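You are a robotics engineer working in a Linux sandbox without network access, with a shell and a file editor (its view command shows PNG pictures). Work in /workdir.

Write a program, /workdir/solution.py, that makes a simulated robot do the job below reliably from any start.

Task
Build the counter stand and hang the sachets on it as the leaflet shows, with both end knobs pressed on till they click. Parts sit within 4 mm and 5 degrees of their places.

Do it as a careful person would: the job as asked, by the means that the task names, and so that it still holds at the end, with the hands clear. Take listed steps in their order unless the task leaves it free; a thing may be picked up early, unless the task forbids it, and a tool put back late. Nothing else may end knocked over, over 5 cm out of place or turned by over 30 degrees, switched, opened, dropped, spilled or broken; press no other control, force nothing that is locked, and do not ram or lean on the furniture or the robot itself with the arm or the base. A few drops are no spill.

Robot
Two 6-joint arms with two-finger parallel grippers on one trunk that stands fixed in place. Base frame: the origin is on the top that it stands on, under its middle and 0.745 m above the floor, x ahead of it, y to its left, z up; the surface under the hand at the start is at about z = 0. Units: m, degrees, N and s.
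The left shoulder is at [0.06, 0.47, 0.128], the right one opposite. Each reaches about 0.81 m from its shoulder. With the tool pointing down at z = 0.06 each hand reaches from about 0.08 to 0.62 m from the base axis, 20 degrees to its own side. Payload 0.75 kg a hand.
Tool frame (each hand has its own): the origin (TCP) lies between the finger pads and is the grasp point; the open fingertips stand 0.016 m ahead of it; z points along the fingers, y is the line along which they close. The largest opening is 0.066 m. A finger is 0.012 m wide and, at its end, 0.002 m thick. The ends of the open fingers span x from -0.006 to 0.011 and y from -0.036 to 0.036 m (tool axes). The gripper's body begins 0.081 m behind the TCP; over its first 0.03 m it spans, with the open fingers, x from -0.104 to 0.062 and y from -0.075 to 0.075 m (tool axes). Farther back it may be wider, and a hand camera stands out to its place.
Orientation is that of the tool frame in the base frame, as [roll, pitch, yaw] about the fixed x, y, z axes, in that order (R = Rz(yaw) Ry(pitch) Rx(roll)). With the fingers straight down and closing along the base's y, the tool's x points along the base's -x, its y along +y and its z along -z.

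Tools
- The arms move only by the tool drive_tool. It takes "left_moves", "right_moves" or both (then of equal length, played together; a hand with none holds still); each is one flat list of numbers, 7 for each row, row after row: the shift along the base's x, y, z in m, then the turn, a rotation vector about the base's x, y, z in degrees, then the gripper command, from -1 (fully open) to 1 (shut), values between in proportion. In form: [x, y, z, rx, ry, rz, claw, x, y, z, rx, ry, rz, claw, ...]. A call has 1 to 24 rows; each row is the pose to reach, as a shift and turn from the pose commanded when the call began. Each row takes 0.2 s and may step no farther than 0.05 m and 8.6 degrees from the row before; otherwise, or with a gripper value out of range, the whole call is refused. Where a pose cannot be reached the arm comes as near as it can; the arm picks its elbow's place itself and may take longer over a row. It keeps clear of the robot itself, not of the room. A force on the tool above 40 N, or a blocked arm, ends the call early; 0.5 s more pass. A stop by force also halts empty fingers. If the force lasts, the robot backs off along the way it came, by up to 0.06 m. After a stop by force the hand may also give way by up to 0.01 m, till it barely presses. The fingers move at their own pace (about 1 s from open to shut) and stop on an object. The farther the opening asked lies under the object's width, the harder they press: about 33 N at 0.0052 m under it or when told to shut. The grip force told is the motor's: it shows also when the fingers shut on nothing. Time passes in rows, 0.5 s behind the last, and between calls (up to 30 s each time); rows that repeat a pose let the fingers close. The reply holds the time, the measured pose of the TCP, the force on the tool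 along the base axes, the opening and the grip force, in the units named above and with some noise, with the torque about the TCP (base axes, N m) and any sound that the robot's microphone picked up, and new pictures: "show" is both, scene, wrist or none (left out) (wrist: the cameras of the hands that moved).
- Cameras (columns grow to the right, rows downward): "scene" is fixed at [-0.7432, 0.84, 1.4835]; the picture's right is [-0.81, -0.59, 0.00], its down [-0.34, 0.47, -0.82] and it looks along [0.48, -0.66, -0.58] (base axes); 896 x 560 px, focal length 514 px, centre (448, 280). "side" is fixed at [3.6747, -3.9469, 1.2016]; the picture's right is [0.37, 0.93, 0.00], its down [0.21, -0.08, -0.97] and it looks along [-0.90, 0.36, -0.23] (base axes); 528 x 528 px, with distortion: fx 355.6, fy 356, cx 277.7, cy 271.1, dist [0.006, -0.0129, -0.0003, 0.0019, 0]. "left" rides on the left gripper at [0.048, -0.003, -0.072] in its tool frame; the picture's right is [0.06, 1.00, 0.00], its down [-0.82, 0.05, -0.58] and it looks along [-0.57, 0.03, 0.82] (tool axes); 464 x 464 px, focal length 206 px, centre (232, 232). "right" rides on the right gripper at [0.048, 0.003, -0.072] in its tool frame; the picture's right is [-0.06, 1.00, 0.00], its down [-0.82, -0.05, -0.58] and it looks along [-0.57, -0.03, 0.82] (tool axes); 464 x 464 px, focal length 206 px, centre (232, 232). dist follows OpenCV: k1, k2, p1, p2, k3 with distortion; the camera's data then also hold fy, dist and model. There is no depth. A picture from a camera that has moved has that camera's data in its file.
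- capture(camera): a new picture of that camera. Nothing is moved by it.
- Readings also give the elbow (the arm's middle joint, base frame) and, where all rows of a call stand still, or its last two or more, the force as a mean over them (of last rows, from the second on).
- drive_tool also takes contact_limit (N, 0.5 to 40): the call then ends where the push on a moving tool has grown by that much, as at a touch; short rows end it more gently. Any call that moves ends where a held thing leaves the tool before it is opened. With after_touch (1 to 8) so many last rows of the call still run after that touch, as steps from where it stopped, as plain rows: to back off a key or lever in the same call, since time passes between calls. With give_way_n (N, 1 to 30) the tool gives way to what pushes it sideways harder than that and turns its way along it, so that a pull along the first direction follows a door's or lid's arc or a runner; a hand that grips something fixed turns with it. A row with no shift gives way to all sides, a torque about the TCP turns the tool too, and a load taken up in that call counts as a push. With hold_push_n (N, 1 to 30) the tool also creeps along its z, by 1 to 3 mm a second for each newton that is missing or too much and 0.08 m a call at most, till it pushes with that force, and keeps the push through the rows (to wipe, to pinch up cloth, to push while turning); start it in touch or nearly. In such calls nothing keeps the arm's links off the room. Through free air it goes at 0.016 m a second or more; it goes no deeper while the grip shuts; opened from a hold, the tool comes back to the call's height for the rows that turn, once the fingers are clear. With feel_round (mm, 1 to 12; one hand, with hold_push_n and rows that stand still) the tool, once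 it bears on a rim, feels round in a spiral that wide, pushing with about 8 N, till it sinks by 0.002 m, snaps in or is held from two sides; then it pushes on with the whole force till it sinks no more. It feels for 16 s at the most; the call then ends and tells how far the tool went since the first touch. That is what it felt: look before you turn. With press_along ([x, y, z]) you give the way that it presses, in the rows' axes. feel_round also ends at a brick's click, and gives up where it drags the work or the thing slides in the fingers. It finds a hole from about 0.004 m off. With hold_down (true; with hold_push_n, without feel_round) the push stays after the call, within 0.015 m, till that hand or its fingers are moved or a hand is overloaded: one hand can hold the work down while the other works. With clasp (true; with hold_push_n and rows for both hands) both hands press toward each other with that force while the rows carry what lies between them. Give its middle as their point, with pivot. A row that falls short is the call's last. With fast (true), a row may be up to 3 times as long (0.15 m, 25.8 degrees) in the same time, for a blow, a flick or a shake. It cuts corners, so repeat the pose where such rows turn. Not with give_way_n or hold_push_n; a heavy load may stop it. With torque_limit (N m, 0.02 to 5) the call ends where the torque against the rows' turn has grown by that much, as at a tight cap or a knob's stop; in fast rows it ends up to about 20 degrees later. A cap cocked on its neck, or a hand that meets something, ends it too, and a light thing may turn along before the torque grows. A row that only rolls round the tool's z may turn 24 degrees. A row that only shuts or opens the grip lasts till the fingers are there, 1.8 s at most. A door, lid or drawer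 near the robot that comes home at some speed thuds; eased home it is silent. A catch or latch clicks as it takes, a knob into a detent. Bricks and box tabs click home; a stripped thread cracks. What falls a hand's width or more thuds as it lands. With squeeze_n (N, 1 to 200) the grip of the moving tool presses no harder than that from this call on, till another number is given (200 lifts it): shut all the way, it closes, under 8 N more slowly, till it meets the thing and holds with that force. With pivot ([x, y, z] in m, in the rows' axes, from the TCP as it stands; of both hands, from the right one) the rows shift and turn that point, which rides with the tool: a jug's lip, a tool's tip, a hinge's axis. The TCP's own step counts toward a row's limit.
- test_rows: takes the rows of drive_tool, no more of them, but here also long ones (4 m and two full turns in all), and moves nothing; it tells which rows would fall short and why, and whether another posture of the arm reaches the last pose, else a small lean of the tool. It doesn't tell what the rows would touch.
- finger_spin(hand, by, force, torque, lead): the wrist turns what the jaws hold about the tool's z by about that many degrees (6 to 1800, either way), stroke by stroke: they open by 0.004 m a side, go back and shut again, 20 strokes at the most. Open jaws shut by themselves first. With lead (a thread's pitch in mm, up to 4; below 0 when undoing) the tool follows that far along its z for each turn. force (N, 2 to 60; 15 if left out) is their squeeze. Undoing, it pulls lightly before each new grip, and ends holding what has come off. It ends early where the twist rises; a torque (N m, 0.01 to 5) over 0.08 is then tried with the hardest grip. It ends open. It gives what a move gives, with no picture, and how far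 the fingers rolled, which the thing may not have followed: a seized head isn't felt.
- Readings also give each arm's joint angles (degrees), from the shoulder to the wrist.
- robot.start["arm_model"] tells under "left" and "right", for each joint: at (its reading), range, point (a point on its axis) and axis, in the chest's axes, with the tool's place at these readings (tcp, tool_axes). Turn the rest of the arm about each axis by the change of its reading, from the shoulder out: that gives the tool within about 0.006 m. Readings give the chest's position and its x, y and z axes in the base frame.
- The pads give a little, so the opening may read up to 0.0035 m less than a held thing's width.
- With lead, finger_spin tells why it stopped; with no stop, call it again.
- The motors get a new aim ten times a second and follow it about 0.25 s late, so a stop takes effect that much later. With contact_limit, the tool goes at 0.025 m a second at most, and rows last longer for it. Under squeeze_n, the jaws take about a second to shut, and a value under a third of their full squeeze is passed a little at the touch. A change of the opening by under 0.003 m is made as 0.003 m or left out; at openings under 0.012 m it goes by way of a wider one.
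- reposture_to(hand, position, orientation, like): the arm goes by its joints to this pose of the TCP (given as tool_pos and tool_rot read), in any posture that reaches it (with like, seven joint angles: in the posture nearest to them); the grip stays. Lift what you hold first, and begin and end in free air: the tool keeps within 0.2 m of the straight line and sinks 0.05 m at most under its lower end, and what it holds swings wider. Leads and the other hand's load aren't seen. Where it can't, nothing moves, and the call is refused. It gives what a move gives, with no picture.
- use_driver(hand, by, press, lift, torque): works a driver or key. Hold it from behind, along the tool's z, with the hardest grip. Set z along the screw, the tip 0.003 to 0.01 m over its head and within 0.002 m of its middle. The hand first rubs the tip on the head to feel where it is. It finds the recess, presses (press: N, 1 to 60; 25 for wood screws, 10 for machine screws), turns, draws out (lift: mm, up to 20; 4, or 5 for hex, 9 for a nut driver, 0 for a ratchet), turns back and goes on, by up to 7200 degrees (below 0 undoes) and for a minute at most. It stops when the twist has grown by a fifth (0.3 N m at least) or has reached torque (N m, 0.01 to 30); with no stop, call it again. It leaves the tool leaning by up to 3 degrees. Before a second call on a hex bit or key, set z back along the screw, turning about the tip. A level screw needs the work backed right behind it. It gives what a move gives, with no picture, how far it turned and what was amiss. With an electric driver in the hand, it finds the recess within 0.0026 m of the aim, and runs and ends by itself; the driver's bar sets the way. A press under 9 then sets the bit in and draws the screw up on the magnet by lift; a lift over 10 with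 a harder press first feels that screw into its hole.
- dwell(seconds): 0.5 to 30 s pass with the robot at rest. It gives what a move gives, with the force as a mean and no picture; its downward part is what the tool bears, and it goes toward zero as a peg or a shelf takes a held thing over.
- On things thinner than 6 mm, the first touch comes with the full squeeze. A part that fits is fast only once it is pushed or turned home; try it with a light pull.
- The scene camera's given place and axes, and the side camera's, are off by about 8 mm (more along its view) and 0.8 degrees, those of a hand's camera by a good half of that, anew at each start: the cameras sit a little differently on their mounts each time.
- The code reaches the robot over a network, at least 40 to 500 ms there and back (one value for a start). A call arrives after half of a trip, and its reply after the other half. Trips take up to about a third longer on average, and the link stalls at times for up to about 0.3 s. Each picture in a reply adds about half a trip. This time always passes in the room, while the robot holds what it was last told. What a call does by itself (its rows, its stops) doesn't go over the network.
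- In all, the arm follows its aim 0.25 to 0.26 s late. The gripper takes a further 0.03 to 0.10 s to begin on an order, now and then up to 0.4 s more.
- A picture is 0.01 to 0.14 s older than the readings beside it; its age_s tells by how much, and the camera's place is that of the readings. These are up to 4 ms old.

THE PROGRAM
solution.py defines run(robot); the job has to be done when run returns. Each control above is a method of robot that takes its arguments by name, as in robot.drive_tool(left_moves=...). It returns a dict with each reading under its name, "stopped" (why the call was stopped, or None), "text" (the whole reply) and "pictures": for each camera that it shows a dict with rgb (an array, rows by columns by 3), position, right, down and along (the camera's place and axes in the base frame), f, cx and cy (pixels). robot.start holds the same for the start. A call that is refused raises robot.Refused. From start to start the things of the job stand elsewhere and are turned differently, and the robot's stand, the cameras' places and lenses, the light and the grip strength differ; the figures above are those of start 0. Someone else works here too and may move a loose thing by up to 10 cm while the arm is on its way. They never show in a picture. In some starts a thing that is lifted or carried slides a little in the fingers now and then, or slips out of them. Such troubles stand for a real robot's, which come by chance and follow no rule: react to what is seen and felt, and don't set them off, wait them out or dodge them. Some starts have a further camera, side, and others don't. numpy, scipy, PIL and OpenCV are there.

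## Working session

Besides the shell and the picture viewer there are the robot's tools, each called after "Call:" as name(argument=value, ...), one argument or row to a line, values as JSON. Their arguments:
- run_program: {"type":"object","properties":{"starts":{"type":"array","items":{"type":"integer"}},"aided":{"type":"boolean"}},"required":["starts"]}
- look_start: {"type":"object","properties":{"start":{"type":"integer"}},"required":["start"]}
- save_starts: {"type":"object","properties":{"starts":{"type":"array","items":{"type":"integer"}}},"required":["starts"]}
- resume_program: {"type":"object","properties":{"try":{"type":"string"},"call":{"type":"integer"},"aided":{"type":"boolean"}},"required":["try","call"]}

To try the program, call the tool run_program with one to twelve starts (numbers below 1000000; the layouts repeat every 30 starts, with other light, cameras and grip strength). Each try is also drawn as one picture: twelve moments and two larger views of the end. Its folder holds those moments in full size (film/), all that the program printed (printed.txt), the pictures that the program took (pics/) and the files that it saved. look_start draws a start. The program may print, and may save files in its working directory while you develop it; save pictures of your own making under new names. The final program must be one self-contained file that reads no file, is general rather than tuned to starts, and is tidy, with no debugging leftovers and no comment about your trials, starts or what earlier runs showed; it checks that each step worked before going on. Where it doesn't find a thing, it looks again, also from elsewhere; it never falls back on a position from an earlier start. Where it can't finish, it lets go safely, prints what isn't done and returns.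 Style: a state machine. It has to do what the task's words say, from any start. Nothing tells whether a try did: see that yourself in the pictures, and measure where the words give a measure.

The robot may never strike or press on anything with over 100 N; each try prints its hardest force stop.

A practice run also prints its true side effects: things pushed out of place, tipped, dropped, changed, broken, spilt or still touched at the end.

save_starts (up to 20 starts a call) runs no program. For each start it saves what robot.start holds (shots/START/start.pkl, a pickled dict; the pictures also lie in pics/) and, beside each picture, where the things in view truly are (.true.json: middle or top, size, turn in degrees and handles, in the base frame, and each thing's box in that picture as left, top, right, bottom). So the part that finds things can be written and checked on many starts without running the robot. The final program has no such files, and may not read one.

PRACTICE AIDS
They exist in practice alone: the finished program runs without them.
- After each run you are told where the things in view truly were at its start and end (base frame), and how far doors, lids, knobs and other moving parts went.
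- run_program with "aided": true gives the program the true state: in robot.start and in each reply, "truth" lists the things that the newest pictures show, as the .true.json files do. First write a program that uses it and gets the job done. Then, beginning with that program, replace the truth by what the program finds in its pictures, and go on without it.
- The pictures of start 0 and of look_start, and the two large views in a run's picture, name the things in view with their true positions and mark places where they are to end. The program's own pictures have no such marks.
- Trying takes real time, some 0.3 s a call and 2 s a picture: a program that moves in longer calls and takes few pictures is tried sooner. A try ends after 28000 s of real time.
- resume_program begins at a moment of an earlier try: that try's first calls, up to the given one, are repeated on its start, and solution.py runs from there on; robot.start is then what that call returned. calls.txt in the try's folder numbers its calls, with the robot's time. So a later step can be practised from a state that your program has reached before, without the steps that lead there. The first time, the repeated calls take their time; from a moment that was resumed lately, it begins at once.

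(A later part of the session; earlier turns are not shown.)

```bash
cd /workdir; cat src/40_shapes.py src/55_detect.py; cat dev/build.sh dev/ed.py dev/lg.sh
```

```text
# ----------------------------------------------------------------------------
# Shapes.  Each is a few convex pieces (given in mm): z up, x to the front,
# the origin under the middle of the thing or of its line of pins.
# ----------------------------------------------------------------------------
PIN_Y = 115 * MM
FOOT_TOP, FOOT_PIN_TOP = 14 * MM, 32 * MM
POST_SHOULDER, POST_TOP = 106 * MM, 136 * MM
RAIL_TOP, HEADER_BAR_TOP = 11 * MM, 8 * MM
PEG_YS, PEG_Z, PEG_RADIUS = np.array([-93, -31, 31, 93]) * MM, 5.5 * MM, 2.25 * MM
PEG = np.array([(15, 0, 5.4), (50, 0, 5.4), (61, 0, 11.4)])     # root, knee and tip, in mm
SACHET_TOP, SACHET_HOLE_Z, HOLE_RADIUS = 90 * MM, 78 * MM, 5.5 * MM
TRAY_TOP = 8 * MM


def box(xs, ys, zs):
    return np.array(list(itertools.product(xs, ys, zs)), float)


def slab(extent, bevel):
    """A box with its edges taken off."""
    return np.vstack([box(*[(low + bevel * (i != k), high - bevel * (i != k)) for i, (low, high) in enumerate(extent)])
                      for k in range(3)])


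def lathe(*rings, y=0, sides=20):
    """Corners of a turned piece; a ring is (z, radius) or (z, x radius, y radius)."""
    a = (np.arange(sides) + 0.5) * 2 * math.pi / sides
    grow = 2 / (1 + math.cos(math.pi / sides))
    return np.vstack([np.column_stack([grow * ring[1] * np.cos(a), y + grow * ring[-1] * np.sin(a),
                                       np.full(sides, ring[0])]) for ring in rings])


def rod(a, b, radius):
    a, b = np.asarray(a, float), np.asarray(b, float)
    return a + lathe((0, radius), (norm(b - a), radius), sides=8) @ frame(b - a, EY).T


def hull_planes(corners):
    """Planes (n, d) of a convex piece: n . p + d <= 0 inside."""
    return np.unique(ConvexHull(corners).equations.round(6), axis=0)


def thinned(points, cell):
    return points[np.unique(np.round(points / cell), axis=0, return_index=True)[1]]


Edges = namedtuple("Edges", "point along face other_face out painted bold")     # bold ones show against the own paint


class Shape:
    """Outline samples for fitting, planes for hiding and a point cloud for keeping clear."""
    SPACING = 3 * MM

    def __init__(self, kind, mass, painted, bare=(), holes=(), creases=(), crest=(), symmetry=1):
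        self.kind, self.mass, self.symmetry = kind, mass, symmetry
        self.pieces = [np.asarray(piece) * MM for piece in [*painted, *bare]]
        self.planes = [hull_planes(piece) for piece in self.pieces]
        self.painted_planes = self.planes[:len(painted)]
        self.corners = np.vstack(self.pieces)
        self.middle = (self.corners.min(0) + self.corners.max(0)) / 2
        self.radius = norm(self.corners - self.middle).max()
        samples = [self.piece_edges(i, i < len(painted)) for i in range(len(self.pieces))]
        samples += [self.rim(np.array(centre) * MM, normal) for centre, normal in holes]
        for corners, edge in ((creases, self.crease), (crest, self.crest)):
            samples += [edge(np.array(a) * MM, np.array(b) * MM) for a, b in zip(corners, corners[1:] + corners[:1])]
        self.edges = Edges(*(np.concatenate(column) for column in zip(*samples)))
        self.cloud = thinned(np.vstack([self.corners] + [self.skin(piece) for piece in self.pieces]), 3.5 * MM)
        skins = [(thinned(self.skin(piece), 3.5 * MM), piece.mean(0)) for piece in self.pieces[:len(painted)]]
        core = np.vstack([skin - np.clip(0.4 * (skin - middle), -8 * MM, 8 * MM) for skin, middle in skins])
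        self.core = core[np.random.default_rng(0).choice(len(core), 40 if self.radius < 0.1 else 240)]

    def depth(self, points):
        """About how far points lie outside each piece (below 0: inside)."""
        return np.array([(points @ p[:, :3].T + p[:, 3]).max(-1) for p in self.planes])

    def piece_edges(self, index, painted):
        hull, rows = ConvexHull(self.pieces[index]), []
        for face, (corners, neighbours) in enumerate(zip(hull.simplices, hull.neighbors)):
            for skip, other in enumerate(neighbours):
                n1, n2 = hull.equations[[face, other], :3]
                if other > face and n1 @ n2 < 0.9995:
                    a, b = hull.points[np.delete(corners, skip)]
                    count = max(1, round(norm(b - a) / self.SPACING))
                    rows += [(a + (b - a) * (i + 0.5) / count, unit(b - a), n1, n2, unit(n1 + n2), painted, False)
                             for i in range(count)]
        edges = Edges(*map(np.array, zip(*rows)))
        free = self.depth(edges.point + 0.4 * MM * edges.out).min(0) > 0.1 * MM
        return [column[free] for column in edges]

    @staticmethod
    def rim(centre, normal, count=14):
        a = np.arange(count) * 2 * math.pi / count
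        radial = np.column_stack([np.cos(a), np.sin(a), 0 * a]) @ frame(normal, EY).T
        face = np.tile(normal, (count, 1))
        return [centre + HOLE_RADIUS * radial, np.cross(face, radial), face, 0 * face, -radial, *np.ones((2, count), bool)]

    def crease(self, a, b):
        """Where a top meets a side that can be seen; the top lies to the left of the way from a to b."""
        points = np.linspace(a, b, round(norm(b - a) / self.SPACING))
        side = np.tile(np.cross(unit(b - a), EZ), (len(points), 1))
        return [points, np.cross(EZ, side), side, 0 * side, side - EZ, *np.ones((2, len(points)), bool)]

    def crest(self, a, b):
        """An edge of a narrow top, which stands out from the sides when these are seen at a grazing angle."""
        points = np.linspace(a, b, max(round(norm(b - a) / self.SPACING), 3) + 2)[1:-1]
        side = np.tile(np.cross(unit(b - a), EZ), (len(points), 1))
        return [points, np.cross(EZ, side), 0 * side + EZ, unit(side - 0.2 * EZ), side, *np.ones((2, len(points)), bool)]

    @staticmethod
    def skin(piece):
        points = []
        for a, b, c in piece[ConvexHull(piece).simplices]:
            a, b, c = sorted((a, b, c), key=lambda p: -norm(a + b + c - 3 * p))
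            u, v = np.meshgrid(np.linspace(0, 1, int(max(norm(b - a), norm(c - a)) / (2.5 * MM)) + 2),
                               np.linspace(0, 1, int(norm(c - b) / (2.5 * MM)) + 2))
            points.append(a + u.reshape(-1, 1) * (b - a + v.reshape(-1, 1) * (c - b)))
        return np.vstack(points)


def pin(low, high, y=0):
    return lathe((low, 4.4), (high - 2, 4.4), (high, 3.4), y=y, sides=12)


ROUND = 0       # symmetry of a thing that looks the same however it is turned about its z
FOOT = Shape("foot", 0.0, [slab(((-25, 95), (-130, 130), (4, 14)), 1.6)], [pin(14, 32, y) for y in (-115, 115)],
             creases=((-24.3, -129.3, 13.3), (94.3, -129.3, 13.3), (94.3, 129.3, 13.3), (-24.3, 129.3, 13.3)))
FOOT_LETTERING = box((65, 68, 71), np.linspace(-80, 80, 33), [14]) * MM
POST = Shape("post", 0.05, [lathe((0, 14.7), (3, 14.7)), lathe((3, 8.7), (102, 8.7)), lathe((102, 14.7), (105.6, 14.7))],
             [pin(105.6, 136)], symmetry=ROUND)
POST_FLANGES = lathe((3, 11.5), (105.6, 11.5)) * MM
RAIL = Shape("rail", 0.08, [box((-15, 15), (-130, 130), (0, 10.5))],
             [rod(a + (0, y, 0), b + (0, y, 0), 2.25) for y in PEG_YS / MM for a, b in zip(PEG, PEG[1:])],
             [((0, y, z), up * EZ) for y in (-115, 115) for z, up in ((10.5, 1), (0, -1))])
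HEADER = Shape("header", 0.06, [box((-11.2, 11.2), (-130, 130), (0, 8)), box((-1.5, 1.5), (-94.5, 94.5), (8, 62))],
               holes=[((0, y, z), up * EZ) for y in (-115, 115) for z, up in ((8, 1), (0, -1))], symmetry=2)
SACHET = Shape("sachet", 0.03, [np.vstack([lathe((0, 8.8, 23.7), (25, 8.6, 23.7), (45, 6.4, 23.7)), box((-1.5, 1.5), (-24, 24), [58])]),
                                box((-1.5, 1.5), (-24, 24), (58, 90))],
               holes=[((0, 0, 78), side * EX) for side in (1, -1)],
               crest=((-1.5, -24, 90), (1.5, -24, 90), (1.5, 24, 90), (-1.5, 24, 90)), symmetry=2)
TRAY = Shape("tray", 0.0, [box((-135, 135), (-145, 145), (0, 8))], symmetry=2)
KNOB = Shape("knob", 0.02, [lathe((0, 9.8), (11, 9.8), (16, 9.2), (20, 7.6), (23, 5.4), (25, 2.7), (25.6, 0.7), sides=16)], symmetry=ROUND)


class Thing:
    """A part of the job and where it is believed to be."""

    def __init__(self, shape, colour, T):
        self.shape, self.colour, self.T = shape, colour, T
        self.lost = False
        self.searches = self.parked = self.misgrips = self.shoves = 0

    def __str__(self):
        return "%s %s" % (self.colour, self.shape.kind)

    @property
    def middle(self):
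        return apply(self.T, self.shape.middle)

    @property
    def upright(self):
        return self.T[2, 2] > math.cos(25 * DEG)

    def parts(self, T):
        return [(self, T)]

    def planes(self):
        return moved_planes(self.shape.planes, self.T)

    def cloud(self):
        return apply(self.T, self.shape.cloud)


class Group:
    """Things that are fitted as one; its pose moves them all from where they are."""
    Extent = namedtuple("Extent", "middle radius")

    def __init__(self, things, middle):
        self.things, self.shape = things, self.Extent(middle, 0.15)

    def parts(self, T):
        return [(thing, T @ thing.T) for thing in self.things]


def moved_planes(pieces, T):
    back = inv(T)
    return [planes @ back for planes in pieces]


def pierced(eye, points, pieces, reach=1.0):
    """Which rays from the eye meet a convex piece within `reach` times the way to their points."""
    if not pieces or not len(points):
        return np.zeros(len(points), bool)
    planes, first = np.vstack(pieces), np.cumsum([0] + [len(p) for p in pieces[:-1]])
    slope = (points - eye) @ planes[:, :3].T
    t = -(planes[:, :3] @ eye + planes[:, 3]) / np.where(slope == 0, 1e-12, slope)
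    enter = np.maximum.reduceat(np.where(slope < 0, t, 0), first, axis=1)
    leave = np.minimum.reduceat(np.where(slope >= 0, t, reach), first, axis=1)
    return (enter < leave).any(1)


# The hand, in its tool frame.  A finger's sections are (z, half width, thickness).
FINGER_X, FINGER_TIP = 3 * MM, 16 * MM
FINGER = ((15, 5, 1.5), (0, 8, 5.5), (-20, 15, 14), (-50, 30, 26), (-60, 33, 26), (-77, 22, 26))
HAND_BOXES = (((-22, 22), (-75, 75), (-102, -77)), ((-42, 18), (-24, 24), (-140, -102)),
              ((-120, -42), (-26, 26), (-140, -99)), ((22, 62), (-13, 13), (-97, -76)),
              ((-38, 38), (-38, 38), (-225, -140)))
FINGER_PLANES = [hull_planes(np.vstack([box((FINGER_X / MM - w, FINGER_X / MM + w), (0, side * t), [z]) for z, w, t in FINGER]) * MM)
                 for side in (1, -1)]
HAND_PLANES = [hull_planes(box(*extent) * MM) for extent in HAND_BOXES]


def finger_planes(tool, width, margin=2 * MM):
    return [moved_planes([planes - (0, 0, 0, margin)], tool @ pose((0, side * width / 2, 0)))[0]
            for planes, side in zip(FINGER_PLANES, (1, -1))]


def hand_planes(tool, width):
    return finger_planes(tool, width, 4 * MM) + moved_planes([p - (0, 0, 0, 4 * MM) for p in HAND_PLANES], tool)
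# ----------------------------------------------------------------------------
# Finding things.  The views vote on the paint of each cell above the bench;
# shapes are tried on the votes, and the likely ones are fitted to the edges.
# ----------------------------------------------------------------------------
CELL, LEVEL, PAD = 4 * MM, 7 * MM, 64
GRID_LOW, GRID_SIZE = np.array([-0.06, -0.72, 0.003]), np.array([186, 361, 22])
VOTED = ("red", "orange", "yellow", "green", "blue", "purple", "black", "grey", "chrome", "white", "wood")
KIT = ((TRAY, "white", 2), (FOOT, "grey", 1), (RAIL, "red", 2), (HEADER, "yellow", 1),
       (SACHET, "orange", 2), (SACHET, "green", 2), (SACHET, "blue", 2), (SACHET, "purple", 2),
       (POST, "black", 2), (POST, "chrome", 2), (KNOB, "gold", 2))
RESTS = {TRAY: [0], FOOT: [0], RAIL: [0], HEADER: [0, 100], SACHET: [0, 91], POST: [0, 90], KNOB: [0, 90]}   # tilts


def solids(things):
    return [thing for thing in things if thing.shape is not TRAY]


def clear_pixels(view, known=()):
    """Where the picture shows something below the camera that is neither a hand nor a known thing."""
    height, width = view.rgb.shape[:2]
    rays = view.rays(np.mgrid[0:width:8, 0:height:8].T.reshape(-1, 2) + 3.5)
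    clear = (rays[:, 2] < -0.15) & ~hidden(view, view.eye + rays)
    clear = cv2.erode(clear.astype(np.uint8).reshape(math.ceil(height / 8), -1), np.ones((2, 2), np.uint8))
    clear = np.ascontiguousarray(np.kron(clear, np.ones((8, 8), np.uint8))[:height, :width])
    for thing in solids(known):
        for piece in thing.shape.pieces:
            pixels, depth = view.project(apply(thing.T, piece))
            if depth.min() > 0.02:
                hull = cv2.convexHull(np.rint(pixels).astype(np.int32))
                cv2.polylines(cv2.fillConvexPoly(clear, hull, 0), [hull], True, 0, 3)
    return clear


def cell_of(points):
    return np.rint((points - GRID_LOW) / (CELL, CELL, LEVEL)).astype(int)


def flattened(view, image, z, fine=1, flags=cv2.INTER_NEAREST):
    """An image of the view, laid on the grid's plane at height z, with `fine` pixels to a cell."""
    K = np.array([[view.f, 0, view.centre[0]], [0, view.f, view.centre[1]], [0, 0, 1]]) @ view.R.T
    H = K @ np.column_stack([CELL / fine * EY, CELL / fine * EX, np.r_[GRID_LOW[:2], z] - view.eye])
    return cv2.warpPerspective(image, H, tuple(fine * GRID_SIZE[1::-1]), flags=flags | cv2.WARP_INVERSE_MAP)


SPOTS = GRID_LOW[:2] + CELL * np.moveaxis(np.indices(GRID_SIZE[:2]), 0, -1)       # x and y of each column
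ROBOT_FEET = ((norm(SPOTS) < 0.05) | (norm(np.abs(SPOTS) - SHOULDER["left"][:2]) < 0.1)
              | (SPOTS[..., 0] < np.where(np.abs(SPOTS[..., 1]) > SHOULDER["left"][1], 0.135, 0.02)))
REAR = ROBOT_FEET & (norm(SPOTS) > 0.05) & (np.abs(SPOTS[..., 1]) < 0.365)      # beside the mast; only what is dropped gets there


class Votes:
    """For each cell, the share of the views that see each paint there."""

    def __init__(self, views, known=()):
        self.views, self.clear = views, [clear_pixels(view, known) for view in views]
        tally = np.zeros((GRID_SIZE[2], GRID_SIZE[0], GRID_SIZE[1], 3), np.int32)      # a byte for each paint
        for view, clear in zip(views, self.clear):
            hsv = to_hsv(view.rgb * (view.gain / 255))
            marks = np.dstack([4 * likeness(paint, hsv) + 0.5 for paint in VOTED] + [np.full(hsv.shape[:2], 4)])
            marks = np.ascontiguousarray(marks.astype(np.uint8) * clear[..., None]).view(np.int32)
            for level, z in enumerate(GRID_LOW[2] + LEVEL * np.arange(GRID_SIZE[2])):
                if z < view.eye[2] - 0.02:
                    tally[level] += flattened(view, marks, z)
        self.tally = tally.view(np.uint8).transpose(1, 2, 0, 3)

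    def share(self, paint):
        paint = "yellow" if paint == "gold" else paint
        return self.tally[..., VOTED.index(paint)] / (self.tally[..., -1] + np.float32(3))

    @functools.lru_cache(4)
    def grain(self, z):
        """At height z, how the views' edges run: complex numbers of twice the angle across them, two to a cell."""
< truncated lines 291-293 >
...LINEAR)
            seen = cv2.erode(flattened(view, clear, z, 2), np.ones((3, 3), np.uint8)) * (z < view.eye[2] - 0.05)
            slope = cv2.Sobel(image, -1, 0, 1) + 1j * cv2.Sobel(image, -1, 1, 0)
            lines, count = lines + seen * np.sum(slope ** 2, 2) / (np.sum(np.abs(slope) ** 2, 2) + 0.4), count + seen
        return lines / count

    def lined(self, z, pattern):
        """For each column, how well the edges around it at height z run as pattern(x + iy) has them."""
        kernel = pattern((np.arange(-36, 37)[:, None] + 1j * np.arange(-36, 37)) * CELL / 2)
        score = sum(cv2.filter2D(part(self.grain(z)), -1, part(kernel)) for part in (np.real, np.imag))
        return ndimage.maximum_filter(score, 2)[::2, ::2] / np.abs(kernel).sum()


def ring_pattern(around):
    """The top flange of a standing post."""
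    return np.exp(-((np.abs(around) - 15 * MM) / (2 * MM)) ** 2 + 2j * np.angle(around))


def streak_pattern(yaw, around):
    """The shaft of a lying post, from the post's middle; its flanges lie across it."""
    along, across = (part(around * np.exp(-1j * yaw)) for part in (np.real, np.imag))
    shaft = (np.abs(along + 15 * MM) < 48 * MM) & (np.abs(across) < 11 * MM)
    beyond = (np.abs(along + 75 * MM) < 9 * MM) & (np.abs(across) < 15 * MM)
    return (1.5 * beyond - shaft) * np.exp(2j * yaw)


def resting(shape, tilt):
    """The shape's pose when it lies tilted so on z = 0, with its middle over the origin."""
    T = pose(R=axis_rot(1, tilt * DEG))
    lowest = 0 if tilt == 0 else apply(T, shape.corners)[:, 2].min()
    return shifted(T, -np.r_[apply(T, shape.middle)[:2], lowest])


@functools.lru_cache(None)
def template(shape, tilt):
    """Points on a resting shape's paint, and points of free air around it."""
    T, draw = resting(shape, tilt), np.random.default_rng(0)
    painted = shape.depth(shape.cloud)[:len(shape.painted_planes)].min(0) < 0.5 * MM
    inner = apply(T, shape.cloud[painted])
    inner = inner[inner[:, 2] > min(5 * MM, inner[:, 2].mean())]
    count = round(60 + 12000 * shape.radius ** 2)
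    around = inner[draw.integers(len(inner), size=60 * count)] + draw.normal(size=(60 * count, 3)) * (0.012, 0.012, 0.004)
    around = around[around[:, 2] < inner[:, 2].max() + (6 * MM if shape.radius < 0.1 else 0)]
    around = around[(cKDTree(apply(T, shape.cloud)).query(around)[0] > 7 * MM) & (around[:, 2] > 0)
                    & (shape.depth(apply(inv(T), around)).min(0) > 0)]
    return inner[draw.choice(len(inner), count)], around[:count]


def peaks(scores, spots, most, apart):
    """Indices of the highest scores that lie well apart."""
    scores, found = scores.copy(), []
    while len(found) < most and len(scores) and scores.max() > 0.06:
        found.append(scores.argmax())
        scores[norm(spots - spots[found[-1]]) < apart] = 0
    return found


def proposals(votes, shape, colour, tilt, where, ground, most):
    """The likeliest poses of a thing that rests with a tilt."""
    if shape is POST and tilt == 0:
        scores = np.maximum(*(votes.lined(base + POST_SHOULDER - MM, ring_pattern) for base in (0, TRAY_TOP)))[where]
        return [pose(np.r_[SPOTS[where][i], ground[where][i]]) for i in peaks(scores, SPOTS[where], most, 0.025)]
    share = votes.share(colour)
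    if colour == "white":
        share = share - 0.5 * votes.share("wood")
    if colour == "chrome":
        share = share + votes.share("white") * (cv2.dilate(ground, disc(0.012)) == 0)[..., None]
    share = np.pad(share, ((PAD, PAD), (PAD, PAD), (0, 4)))
    steps, flat = np.array(share.strides) // share.itemsize, share.ravel()
    stride = 3 if shape is TRAY else 2 if shape.radius > 0.1 else 1
    inner, around = template(shape, tilt)
    level = cell_of(np.median(inner, 0))[2]
    near = ndimage.maximum_filter(share[PAD:-PAD, PAD:-PAD, level:level + 2].max(2), 11 if shape is RAIL else 3) * where
    cells = np.argwhere(near[::stride, ::stride] > 0.25) * stride
    cells = cells[np.argsort(-near[tuple(cells.T)])[:5000]]
    spots, bases = SPOTS[tuple(cells.T)], ground[tuple(cells.T)]
    origin = (cells + PAD) @ steps[:2] + np.rint(bases / LEVEL).astype(int)
    turns = 1 if tilt == 0 and shape.symmetry == ROUND else 60 if stride > 1 else 24
    yaws = np.arange(turns // (2 if tilt == 0 and shape.symmetry == 2 else 1)) * 2 * math.pi / turns

    def mean(points, yaw):
        offsets = cell_of(points @ axis_rot(2, yaw).T + GRID_LOW * (1, 1, 0)) @ steps
        return flat[origin[:, None] + offsets].mean(1)

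    scores = np.array([mean(inner, yaw) - 0.8 * mean(around, yaw) for yaw in yaws])
    if colour == "chrome":
        streaks = [votes.lined(TRAY_TOP + 12 * MM, functools.partial(streak_pattern, yaw))[tuple(cells.T)] for yaw in yaws]
        scores = 0.5 * scores + 1.5 * np.array(streaks)
    distinct = []
    for i in peaks(scores.max(0), spots, 6 * most, 0.25 if shape is TRAY else min(0.4 * shape.radius + 0.01, 0.03)):
        thing = Thing(shape, colour, flat_pose(*spots[i], bases[i], yaws[scores[:, i].argmax()]) @ resting(shape, tilt))
        if len(distinct) < most and all(overlap(thing, other) < 0.4 for other in distinct):
            distinct.append(thing)
    return [thing.T for thing in distinct]


def best_views(thing, views, most=7):
    """The views that show the thing largest, from as many sides as can be."""
    points = apply(thing.T, thing.shape.cloud[::len(thing.shape.cloud) // 24])
    sights = np.array([thing.middle - view.eye for view in views])
    worth = np.array([np.mean(view.inside(*view.project(points), 6) & ~hidden(view, points)) for view in views])
    worth, chosen = worth / np.maximum(norm(sights), 0.15), []
    while len(chosen) < most and worth.max() > 0.3:
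        chosen.append(worth.argmax())
        worth = worth * (1 - 0.5 * np.maximum(unit(sights) @ unit(sights[chosen[-1]]), 0) ** 16)
        worth[chosen] = 0
    return [views[i] for i in chosen]


def end_for_end(shape, T):
    """The pose with the paint in the same place, but turned half round."""
    paint = np.vstack(shape.pieces[:len(shape.painted_planes)])
    return turned(T, axis_rot(2, math.pi), apply(T, (paint.min(0) + paint.max(0)) / 2))


def overlap(a, b):
    """The share of the smaller thing that lies within the other."""
    a, b = sorted((a, b), key=lambda thing: thing.shape.radius)
    if norm(a.middle - b.middle) > a.shape.radius + b.shape.radius:
        return 0.0
    return np.mean(b.shape.depth(apply(inv(b.T) @ a.T, a.shape.cloud[::5])).min(0) < 2 * MM)


def loose_freedom(shape, reach=1.0, rest=1.0):
    """How a loose thing may lie otherwise than believed: `reach` is for its place, `rest` for its height and tilt."""
    tilt = (1.0 if shape.radius > 0.1 else 4.0) * DEG
    return freedom(4 * MM * reach, 3 * MM * rest, tilt * rest, reach * min(4 * MM / shape.radius, 15 * DEG))


def ground_map(things):
    return np.maximum(*(top * covered([thing for thing in things if thing.shape is shape and not thing.lost])
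                        for shape, top in ((TRAY, TRAY_TOP), (FOOT, FOOT_TOP))))


def on_map(grid, points):
    cells = np.clip(cell_of(points)[..., :2], 0, GRID_SIZE[:2] - 1)
    return grid[cells[..., 0], cells[..., 1]]


def plausible(thing, where, ground):
    """Whether the thing lies on the bench, neither sunk into it nor afloat."""
    cloud = thing.cloud()[::3]
    height = np.percentile(cloud[:, 2] - on_map(ground, cloud), 2)
    return on_map(where, cloud).mean() > 0.8 and -6 * MM < height < 16 * MM


def merit(thing, result, views, others):
    """How well a fit explains the views: by the edges, by the paint, by a bar's ends and by the foot's lettering."""
    match = paint_match(thing, thing.T, views, others) / (0.27 if thing.shape is SACHET else 0.5)
    score = result.score * result.count / (result.count + 15) * min(1, match) ** 2
    if thing.shape is FOOT:
        lettering = paint_samples(Thing(FOOT, "yellow", thing.T), thing.T, FOOT_LETTERING, views, others)
        return score * (0.85 + min(np.mean(np.r_[0, lettering]), 0.15))
    return score * (1 if thing.shape not in (RAIL, HEADER) or ends_match(thing, thing.T, views, others) else 0.7)


def detect(votes, shape, colour, count, known, where):
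    """Up to `count` things of a kind besides the known ones, each with a score."""
    ground, solid = ground_map(known), solids(known)
    ground *= shape is not TRAY
    tried, vacant = [], where & ~covered([thing for thing in solid if thing.shape in (RAIL, HEADER, POST) and thing.T[2, 3] < 0.05])
    vacant &= cv2.erode(where.astype(np.uint8), disc(0.024 if shape is POST else 0.008)) > 0
    for tilt, base in itertools.product(RESTS[shape], np.unique(ground)):
        most = count + {POST: 5, SACHET: 2, TRAY: 0}.get(shape, 1)
        for T in proposals(votes, shape, colour, tilt, vacant & (ground == base), ground, most):
            thing = Thing(shape, colour, T)
            if any(overlap(thing, other) > 0.4 for other in solid):
                continue
            views = best_views(thing, votes.views)
            turns, free = 6 if shape is SACHET and tilt == 0 else 1, loose_freedom(shape)
            fits = [fit(thing, T @ flat_pose(0, 0, 0, math.pi * k / turns), views, free, solid) for k in range(turns)]
            best = max(fits, key=lambda f: f.score)
            again = [best.T] if tilt == 0 and shape.symmetry != 1 else [best.T, end_for_end(shape, best.T)]
            for result in [best] + [fit(thing, T, views, free, solid) for T in again]:
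                thing = Thing(shape, colour, result.T)
                if plausible(thing, where, ground):
                    tried.append((merit(thing, result, views, solid), thing))
    found = []
    for score, thing in sorted(tried, key=lambda t: -t[0]):
        if len(found) < count and all(overlap(thing, other) < 0.25 for other in [*solid, *(f[1] for f in found)]):
            found.append((score, thing))
    return found


def edge_terms(things, views, known):
    """What the things' outlines say about the arm parameters, with the things' own poses left free."""
    size = len(ArmModel.SIGMA)
    H, g = np.zeros((2 * size, 2 * size)), np.zeros(2 * size)
    jacobians = np.zeros((len(views), 6, 2 * size))
    for jacobian, view in zip(jacobians, views):
        at = HANDS.index(view.hand) * size
        jacobian[:, at:at + size] = camera_jacobian(view)
    eyes, steps = np.array([view.eye for view in views]), []
    for thing in things:
        trace = Trace(thing, thing.T, views, known, 6, most=60)
        if trace.count < 20:
            continue
        weight, miss = trace.match(np.zeros(6), 2.0)
        weight *= 0.25 / (1 + (miss / 1.2) ** 2)
        across, turning = trace.J[:, :3], trace.J[:, 3:]
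        by_camera = -np.hstack([across, turning + np.cross(trace.about - eyes[trace.owner], across)])
        A = np.hstack([(by_camera[:, None] @ jacobians[trace.owner])[:, 0], trace.J])
        base = thing.T[2, 3] - TRAY_TOP * (thing.T[2, 3] > TRAY_TOP / 2 and thing.shape not in (TRAY, FOOT))
        level = thing.shape in (TRAY, FOOT, RAIL) and thing.T[2, 2] > math.cos(1.5 * DEG)
        off = np.r_[0, 0, base, np.cross(EZ, thing.T[:3, 2])] * level
        prior = np.r_[0.02, 0.02, [0.4 * MM, 0.1 * DEG, 0.1 * DEG] if level else [0.02, 0.2, 0.2], 0.2] ** -2.0
        full, slope = A.T * weight @ A, -A.T @ (weight * miss)
        own, mixed = np.linalg.inv(full[-6:, -6:] + np.diag(prior)), full[:-6, -6:]
        own_slope = slope[-6:] + prior * off
        H += full[:-6, :-6] - mixed @ own @ mixed.T
        g += slope[:-6] - mixed @ own @ own_slope
        steps.append((thing, trace.about, -own @ own_slope, -own @ mixed.T))
    return (H, g), steps


def refine(bundle, things, rounds):
    """Fits the arm models to the features and to the things' outlines together."""
    def parameters():
        return np.concatenate([bundle.models[hand].params for hand in HANDS])

    for _ in range(rounds):
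        extra, steps = edge_terms(things, bundle.views, things)
        before = parameters()
        bundle.step(0.7, extra)
        for thing, about, own, by_arms in steps:
            thing.T = nudged(thing.T, own + by_arms @ (parameters() - before), about)


def disc(radius):
    size = 2 * round(radius / CELL) + 1
    return cv2.getStructuringElement(cv2.MORPH_ELLIPSE, (size, size))


def covered(things, margin=0.0):
    """Which columns lie under or within `margin` of the things."""
    mask = np.zeros(GRID_SIZE[:2], np.uint8)
    for thing in things:
        corners = (apply(thing.T, thing.shape.corners)[:, :2] - GRID_LOW[:2]) / CELL
        cv2.fillConvexPoly(mask, cv2.convexHull(np.rint(corners[:, ::-1]).astype(np.int32)), 1)
    return cv2.dilate(mask, disc(margin)) > 0


def worktop(votes, things):
    """The columns over the bench top and the trays, where loose things can be."""
    bare = (votes.share("wood")[..., 0] > 0.4) | covered(things, CELL) | ROBOT_FEET
    bare = cv2.morphologyEx(bare.astype(np.uint8), cv2.MORPH_OPEN, disc(0.008))
    labels = ndimage.label(cv2.morphologyEx(bare, cv2.MORPH_CLOSE, disc(0.07)))[0]
    return (labels == np.bincount(labels[labels > 0]).argmax()) & ~ROBOT_FEET
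#!/bin/sh
# sh dev/build.sh dev [checkpoint [exp.py]] : src + hook -> solution.py ;  sh dev/build.sh : final
cd /workdir
if [ -n "$1" ]; then
  { echo "import os"; echo "os.environ['OPENBLAS_NUM_THREADS']='1'"; for f in src/*.py $3; do cat $f; echo; echo; done
    echo "RESUME='$2'"; echo "STATES=[n for n in 'survey choose search clear_way walk shove pick park bring engage lower press release check hand_over inspect recover finish'.split() if hasattr(Job,n)]"; cat dev/hook.py; } > solution.py
else
  python - <<'P'
import glob
t='\n\n\n'.join(open(f).read().strip('\n') for f in sorted(glob.glob('src/*.py')))+'\n'
open('solution.py','w').write(''.join(l for l in t.splitlines(True) if not l.rstrip().endswith('#dev')))
P
fi
python -m py_compile solution.py && wc -l solution.py
def sub(f,a,b,n=1):
    import glob
    f=glob.glob('/workdir/src/%s_*.py'%f)[0] if str(f).isdigit() else '/workdir/'+f
    t=open(f).read(); assert t.count(a)==n,(f,a[:60],t.count(a)); open(f,'w').write(t.replace(a,b))
def between(f,a,z,b):
    "replace from a up to (not including) z"
    import glob
    f=glob.glob('/workdir/src/%s_*.py'%f)[0] if str(f).isdigit() else '/workdir/'+f
    t=open(f).read(); assert t.count(a)==1,(f,a,t.count(a)); i=t.index(a); j=t.index(z,i+len(a)) if z else len(t); open(f,'w').write(t[:i]+b+t[j:])
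#!/bin/sh
# sh dev/lg.sh RUN S [from call] : short log
awk -v f=${3:-0} '$1>=f || $1+0==0 && f==0' /workdir/runs/$1_start$2/log.txt | grep -v "find\| sight\|== choose\|== clear\|  saw\|fused\|  aligned\|== bring\|== engage\|== lower\|== park\|== walk" | cut -c1-${4:-170} | awk '{ if ($3=="poised"||$3=="entry"||$3=="home"||$3=="left"||$3=="grip") {c=$1; $1="";$2=""; printf "%s%s;", ($3=="poised"?"":" "c), $0} else printf "\n%s", $0 } END {print ""}' | sed 's/  */ /g; s/poised/p/g'
```

```bash
cd /workdir; grep -n "== pick" runs/032_start52/log.txt | tail -14 | cut -c1-150; sh dev/lg.sh 032 52 800 150 | head -90
```

```text
1525:630 1115 == pick right green sachet step 7, green sachet lean 0 cost 1.08
1618:666 1178 == pick right orange sachet [108.0 -208.0] lean 45 cost 6.56
1628:686 1221 == pick right orange sachet step 7, orange sachet lean 0 cost 1.00
1781:732 1287 == pick right yellow header step 8, yellow header lean 15 cost 0.28
1883:770 1341 == pick left gold knob [144.0 -4.0] lean 60 cost 6.65
1893:788 1403 == pick left gold knob step 9, gold knob lean 30 cost 3.41
2137:880 1537 == pick left gold knob step 9, gold knob lean 30 cost 3.30
2265:937 1626 == pick left gold knob step 9, gold knob lean 30 cost 3.78
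2277:956 1679 == pick left gold knob step 9, gold knob lean 30 cost 3.56
2289:979 1738 == pick left gold knob [144.0 -4.0] lean 45 cost 9.12
2299:997 1801 == pick right gold knob step 9, gold knob lean 30 cost 4.21
2429:1053 1909 == pick right gold knob step 9, gold knob lean 7 cost 0.44
2435:1063 1930 == pick right gold knob step 9, gold knob lean 0 cost 0.28
2441:1073 1948 == pick right gold knob step 9, gold knob lean 0 cost 0.27
 p [-0.8 1.8 2.7] 0.40; p [0.3 -1.6 -2.6] 0.20; p [-0.1 -0.8 1.9] 0.35; 817 entry [-0.3 -1.0 7.3] 1.15; p [1.6 0.4 -4.2] 0.45; p [-1.1 -0.7 0.5] 0.30; p [1.3 0.1 -1.6] 0.52; p [0.6 -1.3 0.9] 0.39; 835 entry [-1.3 -0.7 8.0] 0.84; p [-2.1 -0.6 -1.2] 0.67; p [-0.8 -0.4 -0.3] 0.24; 851 entry [-1.6 -2.4 6.9] 0.93; p [-1.3 -0.8 -2.4] 0.22; p [-2.1 1.9 2.3] 0.24; 863 entry [-0.6 0.5 2.9] 0.27;
863 1495 == press
868 1504 push 10 0 [-0.4 0.2 1.3] [1.3 2.0 -13.4] 10.90
869 1506 push 16 0 [-2.0 3.0 5.9] [1.0 2.8 -18.4] 10.90
870 1508 push 21 0 [-1.7 3.8 10.8] [0.1 3.3 -18.6] 10.90
871 1510 push 25 0 [-0.7 2.2 16.1] [0.3 3.7 -18.8] 10.90
872 1515 push 28 3 [-2.3 3.5 16.2] [0.2 4.9 -19.2] 11.20
873 1520 push 32 5 [-1.3 2.0 22.8] [0.7 4.8 -19.4] 11.20
874 1525 push 36 6 [-0.6 1.5 23.1] [2.2 5.3 -22.4] 11.90
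875 1530 push 39 5 [-1.6 3.8 23.9] [0.1 5.4 -22.4] 11.60
880 1537 PRINT Trouble: the knob does not click
880 1537 == recover
880 1537 == pick left gold knob step 9, gold knob lean 30 cost 3.30 887 grip 18.80 20.00 [0.2 -0.2 -0.8]; p [0.0 1.7 2.2] 0.29; p [-0.6 -0.9 0.3] 0.40; p [-1.2 -0.3 0.6] 0.32; p [-2.4 0.2 2.2] 0.45; 911 entry [-4.0 0.3 9.5] 1.18; p [-0.2 0.6 -0.6] 0.19; 920 entry [-0.5 -0.3 2.9] 0.63;
920 1585 == press
925 1594 push 10 0 [-1.1 3.1 4.8] [0.5 1.3 -8.5] 11.90
926 1596 push 16 0 [-1.0 1.6 12.5] [1.4 0.6 -8.7] 11.90
927 1598 push 21 0 [-0.8 2.2 16.1] [1.6 1.0 -9.2] 12.20
928 1600 push 25 0 [-1.8 3.2 16.2] [1.0 2.0 -9.2] 12.20
929 1605 push 28 3 [-1.4 4.2 20.1] [1.8 2.2 -9.7] 12.90
930 1610 push 32 5 [-2.4 5.3 12.7] [2.4 2.8 -27.1] 11.90
931 1615 push 36 6 [-2.8 6.1 17.3] [3.3 2.7 -27.3] 11.90
932 1620 push 39 5 [-0.1 2.2 22.6] [3.1 2.9 -27.3] 11.90
935 1623 REPLY drive_tool heard: thud
937 1626 PRINT Trouble: the knob does not click
937 1626 == recover
937 1626 == pick left gold knob step 9, gold knob lean 30 cost 3.78 945 grip 0.00 20.00 [-0.1 0.9 0.8];
947 1647 PRINT Trouble: the fingers did not close on the gold knob
947 1647 == recover
947 1647 == search
956 1679 base white tray 0.86 0.88 [0.5 1.0 0.4]
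956 1679 base grey foot 0.81 0.80 [-0.7 0.9 0.3]
956 1679 == pick left gold knob step 9, gold knob lean 30 cost 3.56 968 grip 23.40 20.00 [0.1 -0.3 0.8];
970 1715 PRINT Trouble: the fingers did not close on the gold knob
970 1715 == recover
970 1715 == search
979 1738 base white tray 0.86 0.85 [-0.5 -2.1 0.3]
979 1738 base grey foot 0.71 0.06 [-5.3 97.7 -0.1]
979 1738 == pick left gold knob [144.0 -4.0] lean 45 cost 9.12 987 grip 19.10 20.00 [0.9 -0.3 0.0];
994 1798 parked at [143.5 -4.9 0.2]
997 1801 == pick right gold knob step 9, gold knob lean 30 cost 4.21 1006 grip 18.80 20.00 [-0.2 -0.6 -0.2]; p [-1.4 -0.7 -1.6] 0.40; p [1.4 -1.5 -0.6] 0.15; p [0.5 -0.2 2.5] 0.70; p [-0.8 0.2 -0.8] 0.36; 1030 entry [-0.3 0.5 5.8] 0.92; p [-1.3 -1.4 1.1] 0.40; p [-0.3 -0.3 -0.8] 0.33; 1042 entry [-0.2 1.3 1.6] 0.82;
1042 1891 == press
1047 1900 push 10 0 [-2.4 -3.2 11.5] [0.2 -1.8 -1.8] 12.50
1048 1903 REPLY drive_tool heard: snap
1048 1903 push 16 0 [-1.4 -4.7 17.5] [-0.4 -2.8 -1.5] 11.60
1053 1909 == check
1053 1909 == pick right gold knob step 9, gold knob lean 7 cost 0.44
1063 1930 PRINT Trouble: the right hand does not get to the gold knob
1063 1930 == recover
1063 1930 == pick right gold knob step 9, gold knob lean 0 cost 0.28
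1073 1948 PRINT Trouble: the right hand does not get to the gold knob
1073 1948 == recover
1073 1948 == pick right gold knob step 9, gold knob lean 0 cost 0.27
1083 1967 PRINT Trouble: the right hand does not get to the gold knob
1083 1967 == finish
1085 1977 PRINT Not done: step 9, gold knob
1085 1977 END real 3652.25 cpu 349.53
```

```bash
cd /workdir; for s in 53 55 56 58 59 67; do echo "--- $s"; grep "push\|heard\|Trouble" runs/032_start$s/log.txt | cut -c1-120 | tail -12; done; cat dev/hook.py
```

```text
--- 53
617 1180 PRINT Trouble: the blue sachet is not where it was
740 1422 push 10 0 [0.8 -0.8 14.3] [0.4 0.2 -1.0] 11.90
741 1424 REPLY drive_tool heard: snap
741 1424 push 16 0 [-0.1 1.1 15.9] [0.1 1.1 -2.4] 11.90
787 1491 push 10 0 [-0.2 -0.4 12.0] [0.5 0.3 -0.5] 12.50
788 1493 push 16 0 [-0.6 -1.0 15.7] [0.3 0.3 -0.6] 12.50
789 1494 push 21 0 [1.1 0.2 21.8] [0.3 0.5 -0.9] 12.50
790 1496 REPLY drive_tool heard: snap
790 1496 push 25 0 [-0.6 -0.1 22.0] [0.0 0.3 -1.7] 12.50
--- 55
52 161 PRINT Trouble: the black post is not where it was
778 1344 push 10 0 [-2.0 4.2 8.4] [-1.2 -0.3 -2.0] 12.20
779 1346 push 16 0 [-1.6 1.5 16.8] [-1.2 -0.5 -2.2] 12.20
780 1348 push 21 0 [0.0 -0.6 22.5] [-1.3 -0.5 -2.3] 12.20
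781 1350 push 25 0 [-2.1 1.1 21.9] [-1.5 -0.2 -2.5] 12.20
782 1355 REPLY drive_tool heard: snap
782 1355 push 28 3 [-0.9 1.1 27.2] [-1.0 -0.3 -3.0] 12.60
823 1416 push 10 0 [-0.6 -0.6 12.7] [-0.5 -0.0 -0.6] 11.60
824 1418 push 16 0 [-2.6 1.5 13.8] [-0.5 -0.2 -0.9] 11.60
825 1419 REPLY drive_tool heard: snap
825 1419 push 21 0 [-0.9 -0.1 23.9] [-0.2 0.1 -1.7] 11.60
--- 56
602 1066 PRINT Trouble: the move was stopped: stopped in row 13 (left hand): the held thing left the tool; the commanded
668 1180 PRINT Trouble: the yellow header does not sit in the hand as it should
692 1240 PRINT Trouble: the yellow header does not sit in the hand as it should
748 1357 PRINT Trouble: the gold knob is not where it was
789 1448 push 10 0 [0.5 -1.6 13.8] [0.5 -0.8 -1.1] 12.10
790 1449 push 16 0 [0.9 0.1 15.6] [0.2 -0.6 -1.3] 12.10
791 1451 push 21 0 [0.0 -1.5 19.9] [-0.2 -0.1 -1.7] 12.20
792 1453 REPLY drive_tool heard: snap
792 1453 push 25 0 [0.0 -2.7 25.1] [-0.4 0.4 -2.6] 12.40
828 1514 push 10 0 [-0.8 -1.1 9.9] [-0.3 -0.5 -1.1] 12.20
829 1516 REPLY drive_tool heard: snap
829 1516 push 16 0 [0.9 1.1 17.5] [-0.2 0.0 -2.2] 12.20
--- 58
159 354 PRINT Trouble: the red rail is not where it was
700 1142 push 10 0 [0.5 1.3 12.1] [2.0 1.4 -2.2] 12.30
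701 1144 REPLY drive_tool heard: snap
701 1144 push 16 0 [0.0 3.6 16.3] [2.1 2.7 -0.5] 12.00
745 1203 push 10 0 [0.8 -0.5 7.7] [0.4 -0.2 -3.7] 12.00
746 1205 push 16 0 [-1.3 -2.1 12.0] [0.5 0.0 -4.2] 12.00
747 1206 REPLY drive_tool heard: snap
747 1206 push 21 0 [-1.6 -1.4 12.9] [0.7 -0.2 -5.2] 12.20
--- 59
606 964 push 10 0 [-0.2 0.7 7.8] [-0.3 0.8 -4.2] 12.20
607 965 push 16 0 [-1.0 2.2 11.9] [-1.9 -0.1 -5.1] 12.20
608 967 push 21 0 [0.2 -0.7 18.4] [-1.7 -0.2 -5.1] 12.20
609 969 push 25 0 [-1.5 2.1 17.7] [-1.9 0.4 -5.4] 12.50
610 974 REPLY drive_tool heard: snap
610 974 push 28 3 [0.8 -2.2 26.5] [0.5 0.7 -5.8] 11.20
656 1033 push 10 0 [-0.7 0.2 12.4] [0.1 -0.0 -0.4] 11.80
657 1035 push 16 0 [0.4 -0.5 16.9] [0.6 -0.2 -0.6] 11.80
658 1037 REPLY drive_tool heard: snap
658 1037 push 21 0 [-0.7 0.3 18.4] [0.8 -1.0 -1.6] 12.20
--- 67
55 155 PRINT Trouble: the move was stopped: stopped in row 6 (right hand): the held thing left the tool; the commanded p
68 177 PRINT Trouble: the fingers did not close on the grey foot
439 732 PRINT Trouble: the left hand does not get to the orange sachet
725 1191 REPLY drive_tool heard: snap
725 1191 push 10 0 [-0.2 -0.4 10.1] [0.1 -0.0 -1.7] 12.10
779 1296 push 10 0 [-0.4 0.3 10.9] [-0.4 -0.1 -1.1] 12.10
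780 1298 REPLY drive_tool heard: snap
780 1298 push 16 0 [-0.3 0.1 14.6] [-0.6 0.3 -2.1] 12.30
# dev only: logging, overlay shots, checkpoints
import pickle as _pk, time as _tm, traceback as _tb, builtins as _bi
_S = dict(calls=0, t=0.0, shots=0, t0=_tm.time(), views=[])
def _fmt(a):
    if isinstance(a, (list, np.ndarray)) and len(a) and not isinstance(np.ravel(a)[0], str): return '[' + ' '.join('%.1f' % x for x in np.ravel(a)) + ']'
    if isinstance(a, (float, np.floating)): return '%.2f' % a
    return str(a)
def LOG(*a):
    with open('log.txt', 'a') as f: f.write('%d %.0f ' % (_S['calls'], _S['t']) + ' '.join(map(_fmt, a)) + '\n')
def print(*a): LOG('PRINT', *a); _bi.print(_S['calls'], *[str(x)[:150] for x in a])
class _P(_pk.Pickler):
    def persistent_id(s, o):
        if isinstance(o, Shape): return ('shape', o.kind)
        if isinstance(o, type) and globals().get(o.__name__) is o and o.__module__ == Shape.__module__: return ('cls', o.__name__)
        if isinstance(o, _Rec): return ('robot', 0)
class _U(_pk.Unpickler):
    def persistent_load(s, p):
        if p[0] == 'shape': return globals()[p[1].upper()]
        return globals()[p[1]] if p[0] == 'cls' else _S.get('robot')
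def SHOT(job, views, target):
    _S['shots'] += 1; os.makedirs('s', exist_ok=True)
    with open('s/%d.pkl' % _S['calls'], 'wb') as f:
        _P(f).dump(dict(views=views, target=np.array(target), things=_S['job'].bench.things, carry=_S['job'].carry, grips={h: (a.grip, a.held) for h, a in _S['job'].arms.items()}))
class _Rec:
    def __init__(s, robot): s._r = robot; s.Refused = robot.Refused; s.start = robot.start
    def __getattr__(s, n):
        def f(**k):
            r = getattr(s._r, n)(**k); _S['calls'] += 1; _S['t'] = r.get('time', _S['t'])
            extra = [l for l in r['text'].split('\n') if not l.startswith(('time', 'left', 'right', 'chest'))] if n != 'capture' else []
            extra = [l for l in extra if 'stops so far' not in l and 'head pan' not in l]
            if _S.get('forces') and n != 'capture': LOG('F', *[x for h in HANDS for x in (h[0], np.array(r[h + '_contact_force']), r[h + '_width'] / MM)])
            if extra: LOG('REPLY', n, *extra)
            _S['reply'] = r
            return r
        return f
def VERDICT(name, job):
    if name == 'check' and job.carry.thing.shape is not SACHET: return
    T = _S['robot'].capture(camera='scene')['truth']; T = T['things'] if isinstance(T, dict) else T
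    with open('truth.pkl', 'ab') as f: _pk.dump((_S['calls'], name, T), f)
    foot = next((t for t in T if t['name'] == 'stand foot'), None)
    if not foot: return
    yaw = (foot['yaw'] - 90) * DEG; yaw += math.pi * (math.cos(yaw) > 0)
    F = flat_pose(*foot['centre'][:2], 0, yaw) @ pose(-0.035 * EX); out = []
    for t in T:
        p = apply(inv(F), np.array(t['centre'])) / MM
        if t is foot or abs(p[0]) > 70 or abs(p[1]) > 140 or p[2] < 40: continue
        k = t['name'].split()[-1]
        want = dict(post=[(0, y, z) for y in (-115, 115) for z in (82, 199)], rail=[(23.5, 0, 126.5), (23.5, 0, 243.5)], sign=[(0, 0, 279)],
                    sachet=[(32, y, z) for y in PEG_YS / MM for z in (89.3, 206.3)]).get(k)
        if want is None or (name != 'finish' and k != 'sachet'): continue
        d = min((p - w for w in np.array(want, float)), key=norm)
        if name == 'check' and norm(apply(inv(job.foot().T), job.carry.thing.middle) / MM - p) > 25: continue
        out.append('%s[%.0f %.0f %.0f y%d t%d]' % (t['name'][:4], *d, 0 if k == 'post' else (t['yaw'] - foot['yaw'] + 90) % 180 - 90, t['tilt']))
    LOG('TRUE', *out)
def _wrap(name):
    f = getattr(Job, name)
    def g(self, *args):
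        _S['job'] = self
        if name not in ('choose', 'clear_way') or True:
            os.makedirs('c', exist_ok=True)
            if name != 'survey' and not os.path.exists('c/%d.pkl' % _S['calls']):
                with open('c/%d.pkl' % _S['calls'], 'wb') as o: _P(o).dump((self, name, _S['calls']))
        c = self.carry
        if args: LOG('shove', args[0].hand, args[0].thing, args[0].press, args[0].tools[1:3, :3, 3] / MM, 'lean', angle(args[0].tools[0, :3, 2], -EZ) / DEG)
        LOG('==', name, *((c.hand, c.thing, c.place or c.goal[:2, 3] / MM, 'lean', round(angle(c.grasp.G[:3, 2], -EZ) / DEG), 'cost', c.cost) if name == 'pick' else ()))
        nxt = f(self, *args)
        if name in ('check', 'inspect', 'finish') and 'truth' in _S['robot'].start: VERDICT(name, self)
        return nxt
    setattr(Job, name, g)
for _n in STATES: _wrap(_n)
_learn = Arm.learn
def _l(self, goal):
    with open('err.txt', 'a') as f: f.write('%d %s %s\n' % (_S['calls'], self.hand, ' '.join('%.3f' % x for x in np.r_[self.way, (goal - self.q) / DEG, self.trim[[0, 2]].ravel() / DEG, goal / DEG, (fk(self.hand, self.q) - fk(self.hand, goal))[:3, 3] / MM])))
    _learn(self, goal)
Arm.learn = _l
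View.dull = None
def _renew(job):
    new = leaflet(); old = job.places
    for n, o in zip(new, old): n.thing = o.thing
    if job.carry and job.carry.place: job.carry = job.carry._replace(place=new[old.index(job.carry.place)])
    job.places = new
    class R: start = _pk.load(open('/workdir/shots/0/start.pkl', 'rb')); Refused = KeyError
    fresh = Job(R)
    for a, b in ((job, fresh), (job.bench, fresh.bench), (job.rig, fresh.rig), (job.planner, fresh.planner), *[(job.arms[h], fresh.arms[h]) for h in HANDS], *[(t, Thing(t.shape, t.colour, t.T)) for t in job.bench.things]):
        for k, v in vars(b).items(): vars(a).setdefault(k, v)
Job.MOST_TROUBLES = 10
def run(robot):
    robot = _S['robot'] = _Rec(robot)
    try:
        if RESUME and robot.start['time'] > 0:
            best = min(RESUME.split(','), key=lambda p: sum(np.abs(a.q - ik(h, read_tool(robot.start, h))).sum() for h, a in _U(open(p, 'rb')).load()[0].arms.items())) if ',' in RESUME else RESUME
            job, name, _S['calls'] = _U(open(best, 'rb')).load(); job.troubles = 0; LOG('resumed', best); _renew(job)
            job.run(getattr(job, name))
        else:
            job = Job(robot); job.run(job.survey)
    except Exception:
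        LOG('CRASH', _tb.format_exc()); _bi.print('CRASH', _tb.format_exc()[-300:])
    LOG('END real', _tm.time() - _S['t0'], 'cpu', _tm.process_time())
```

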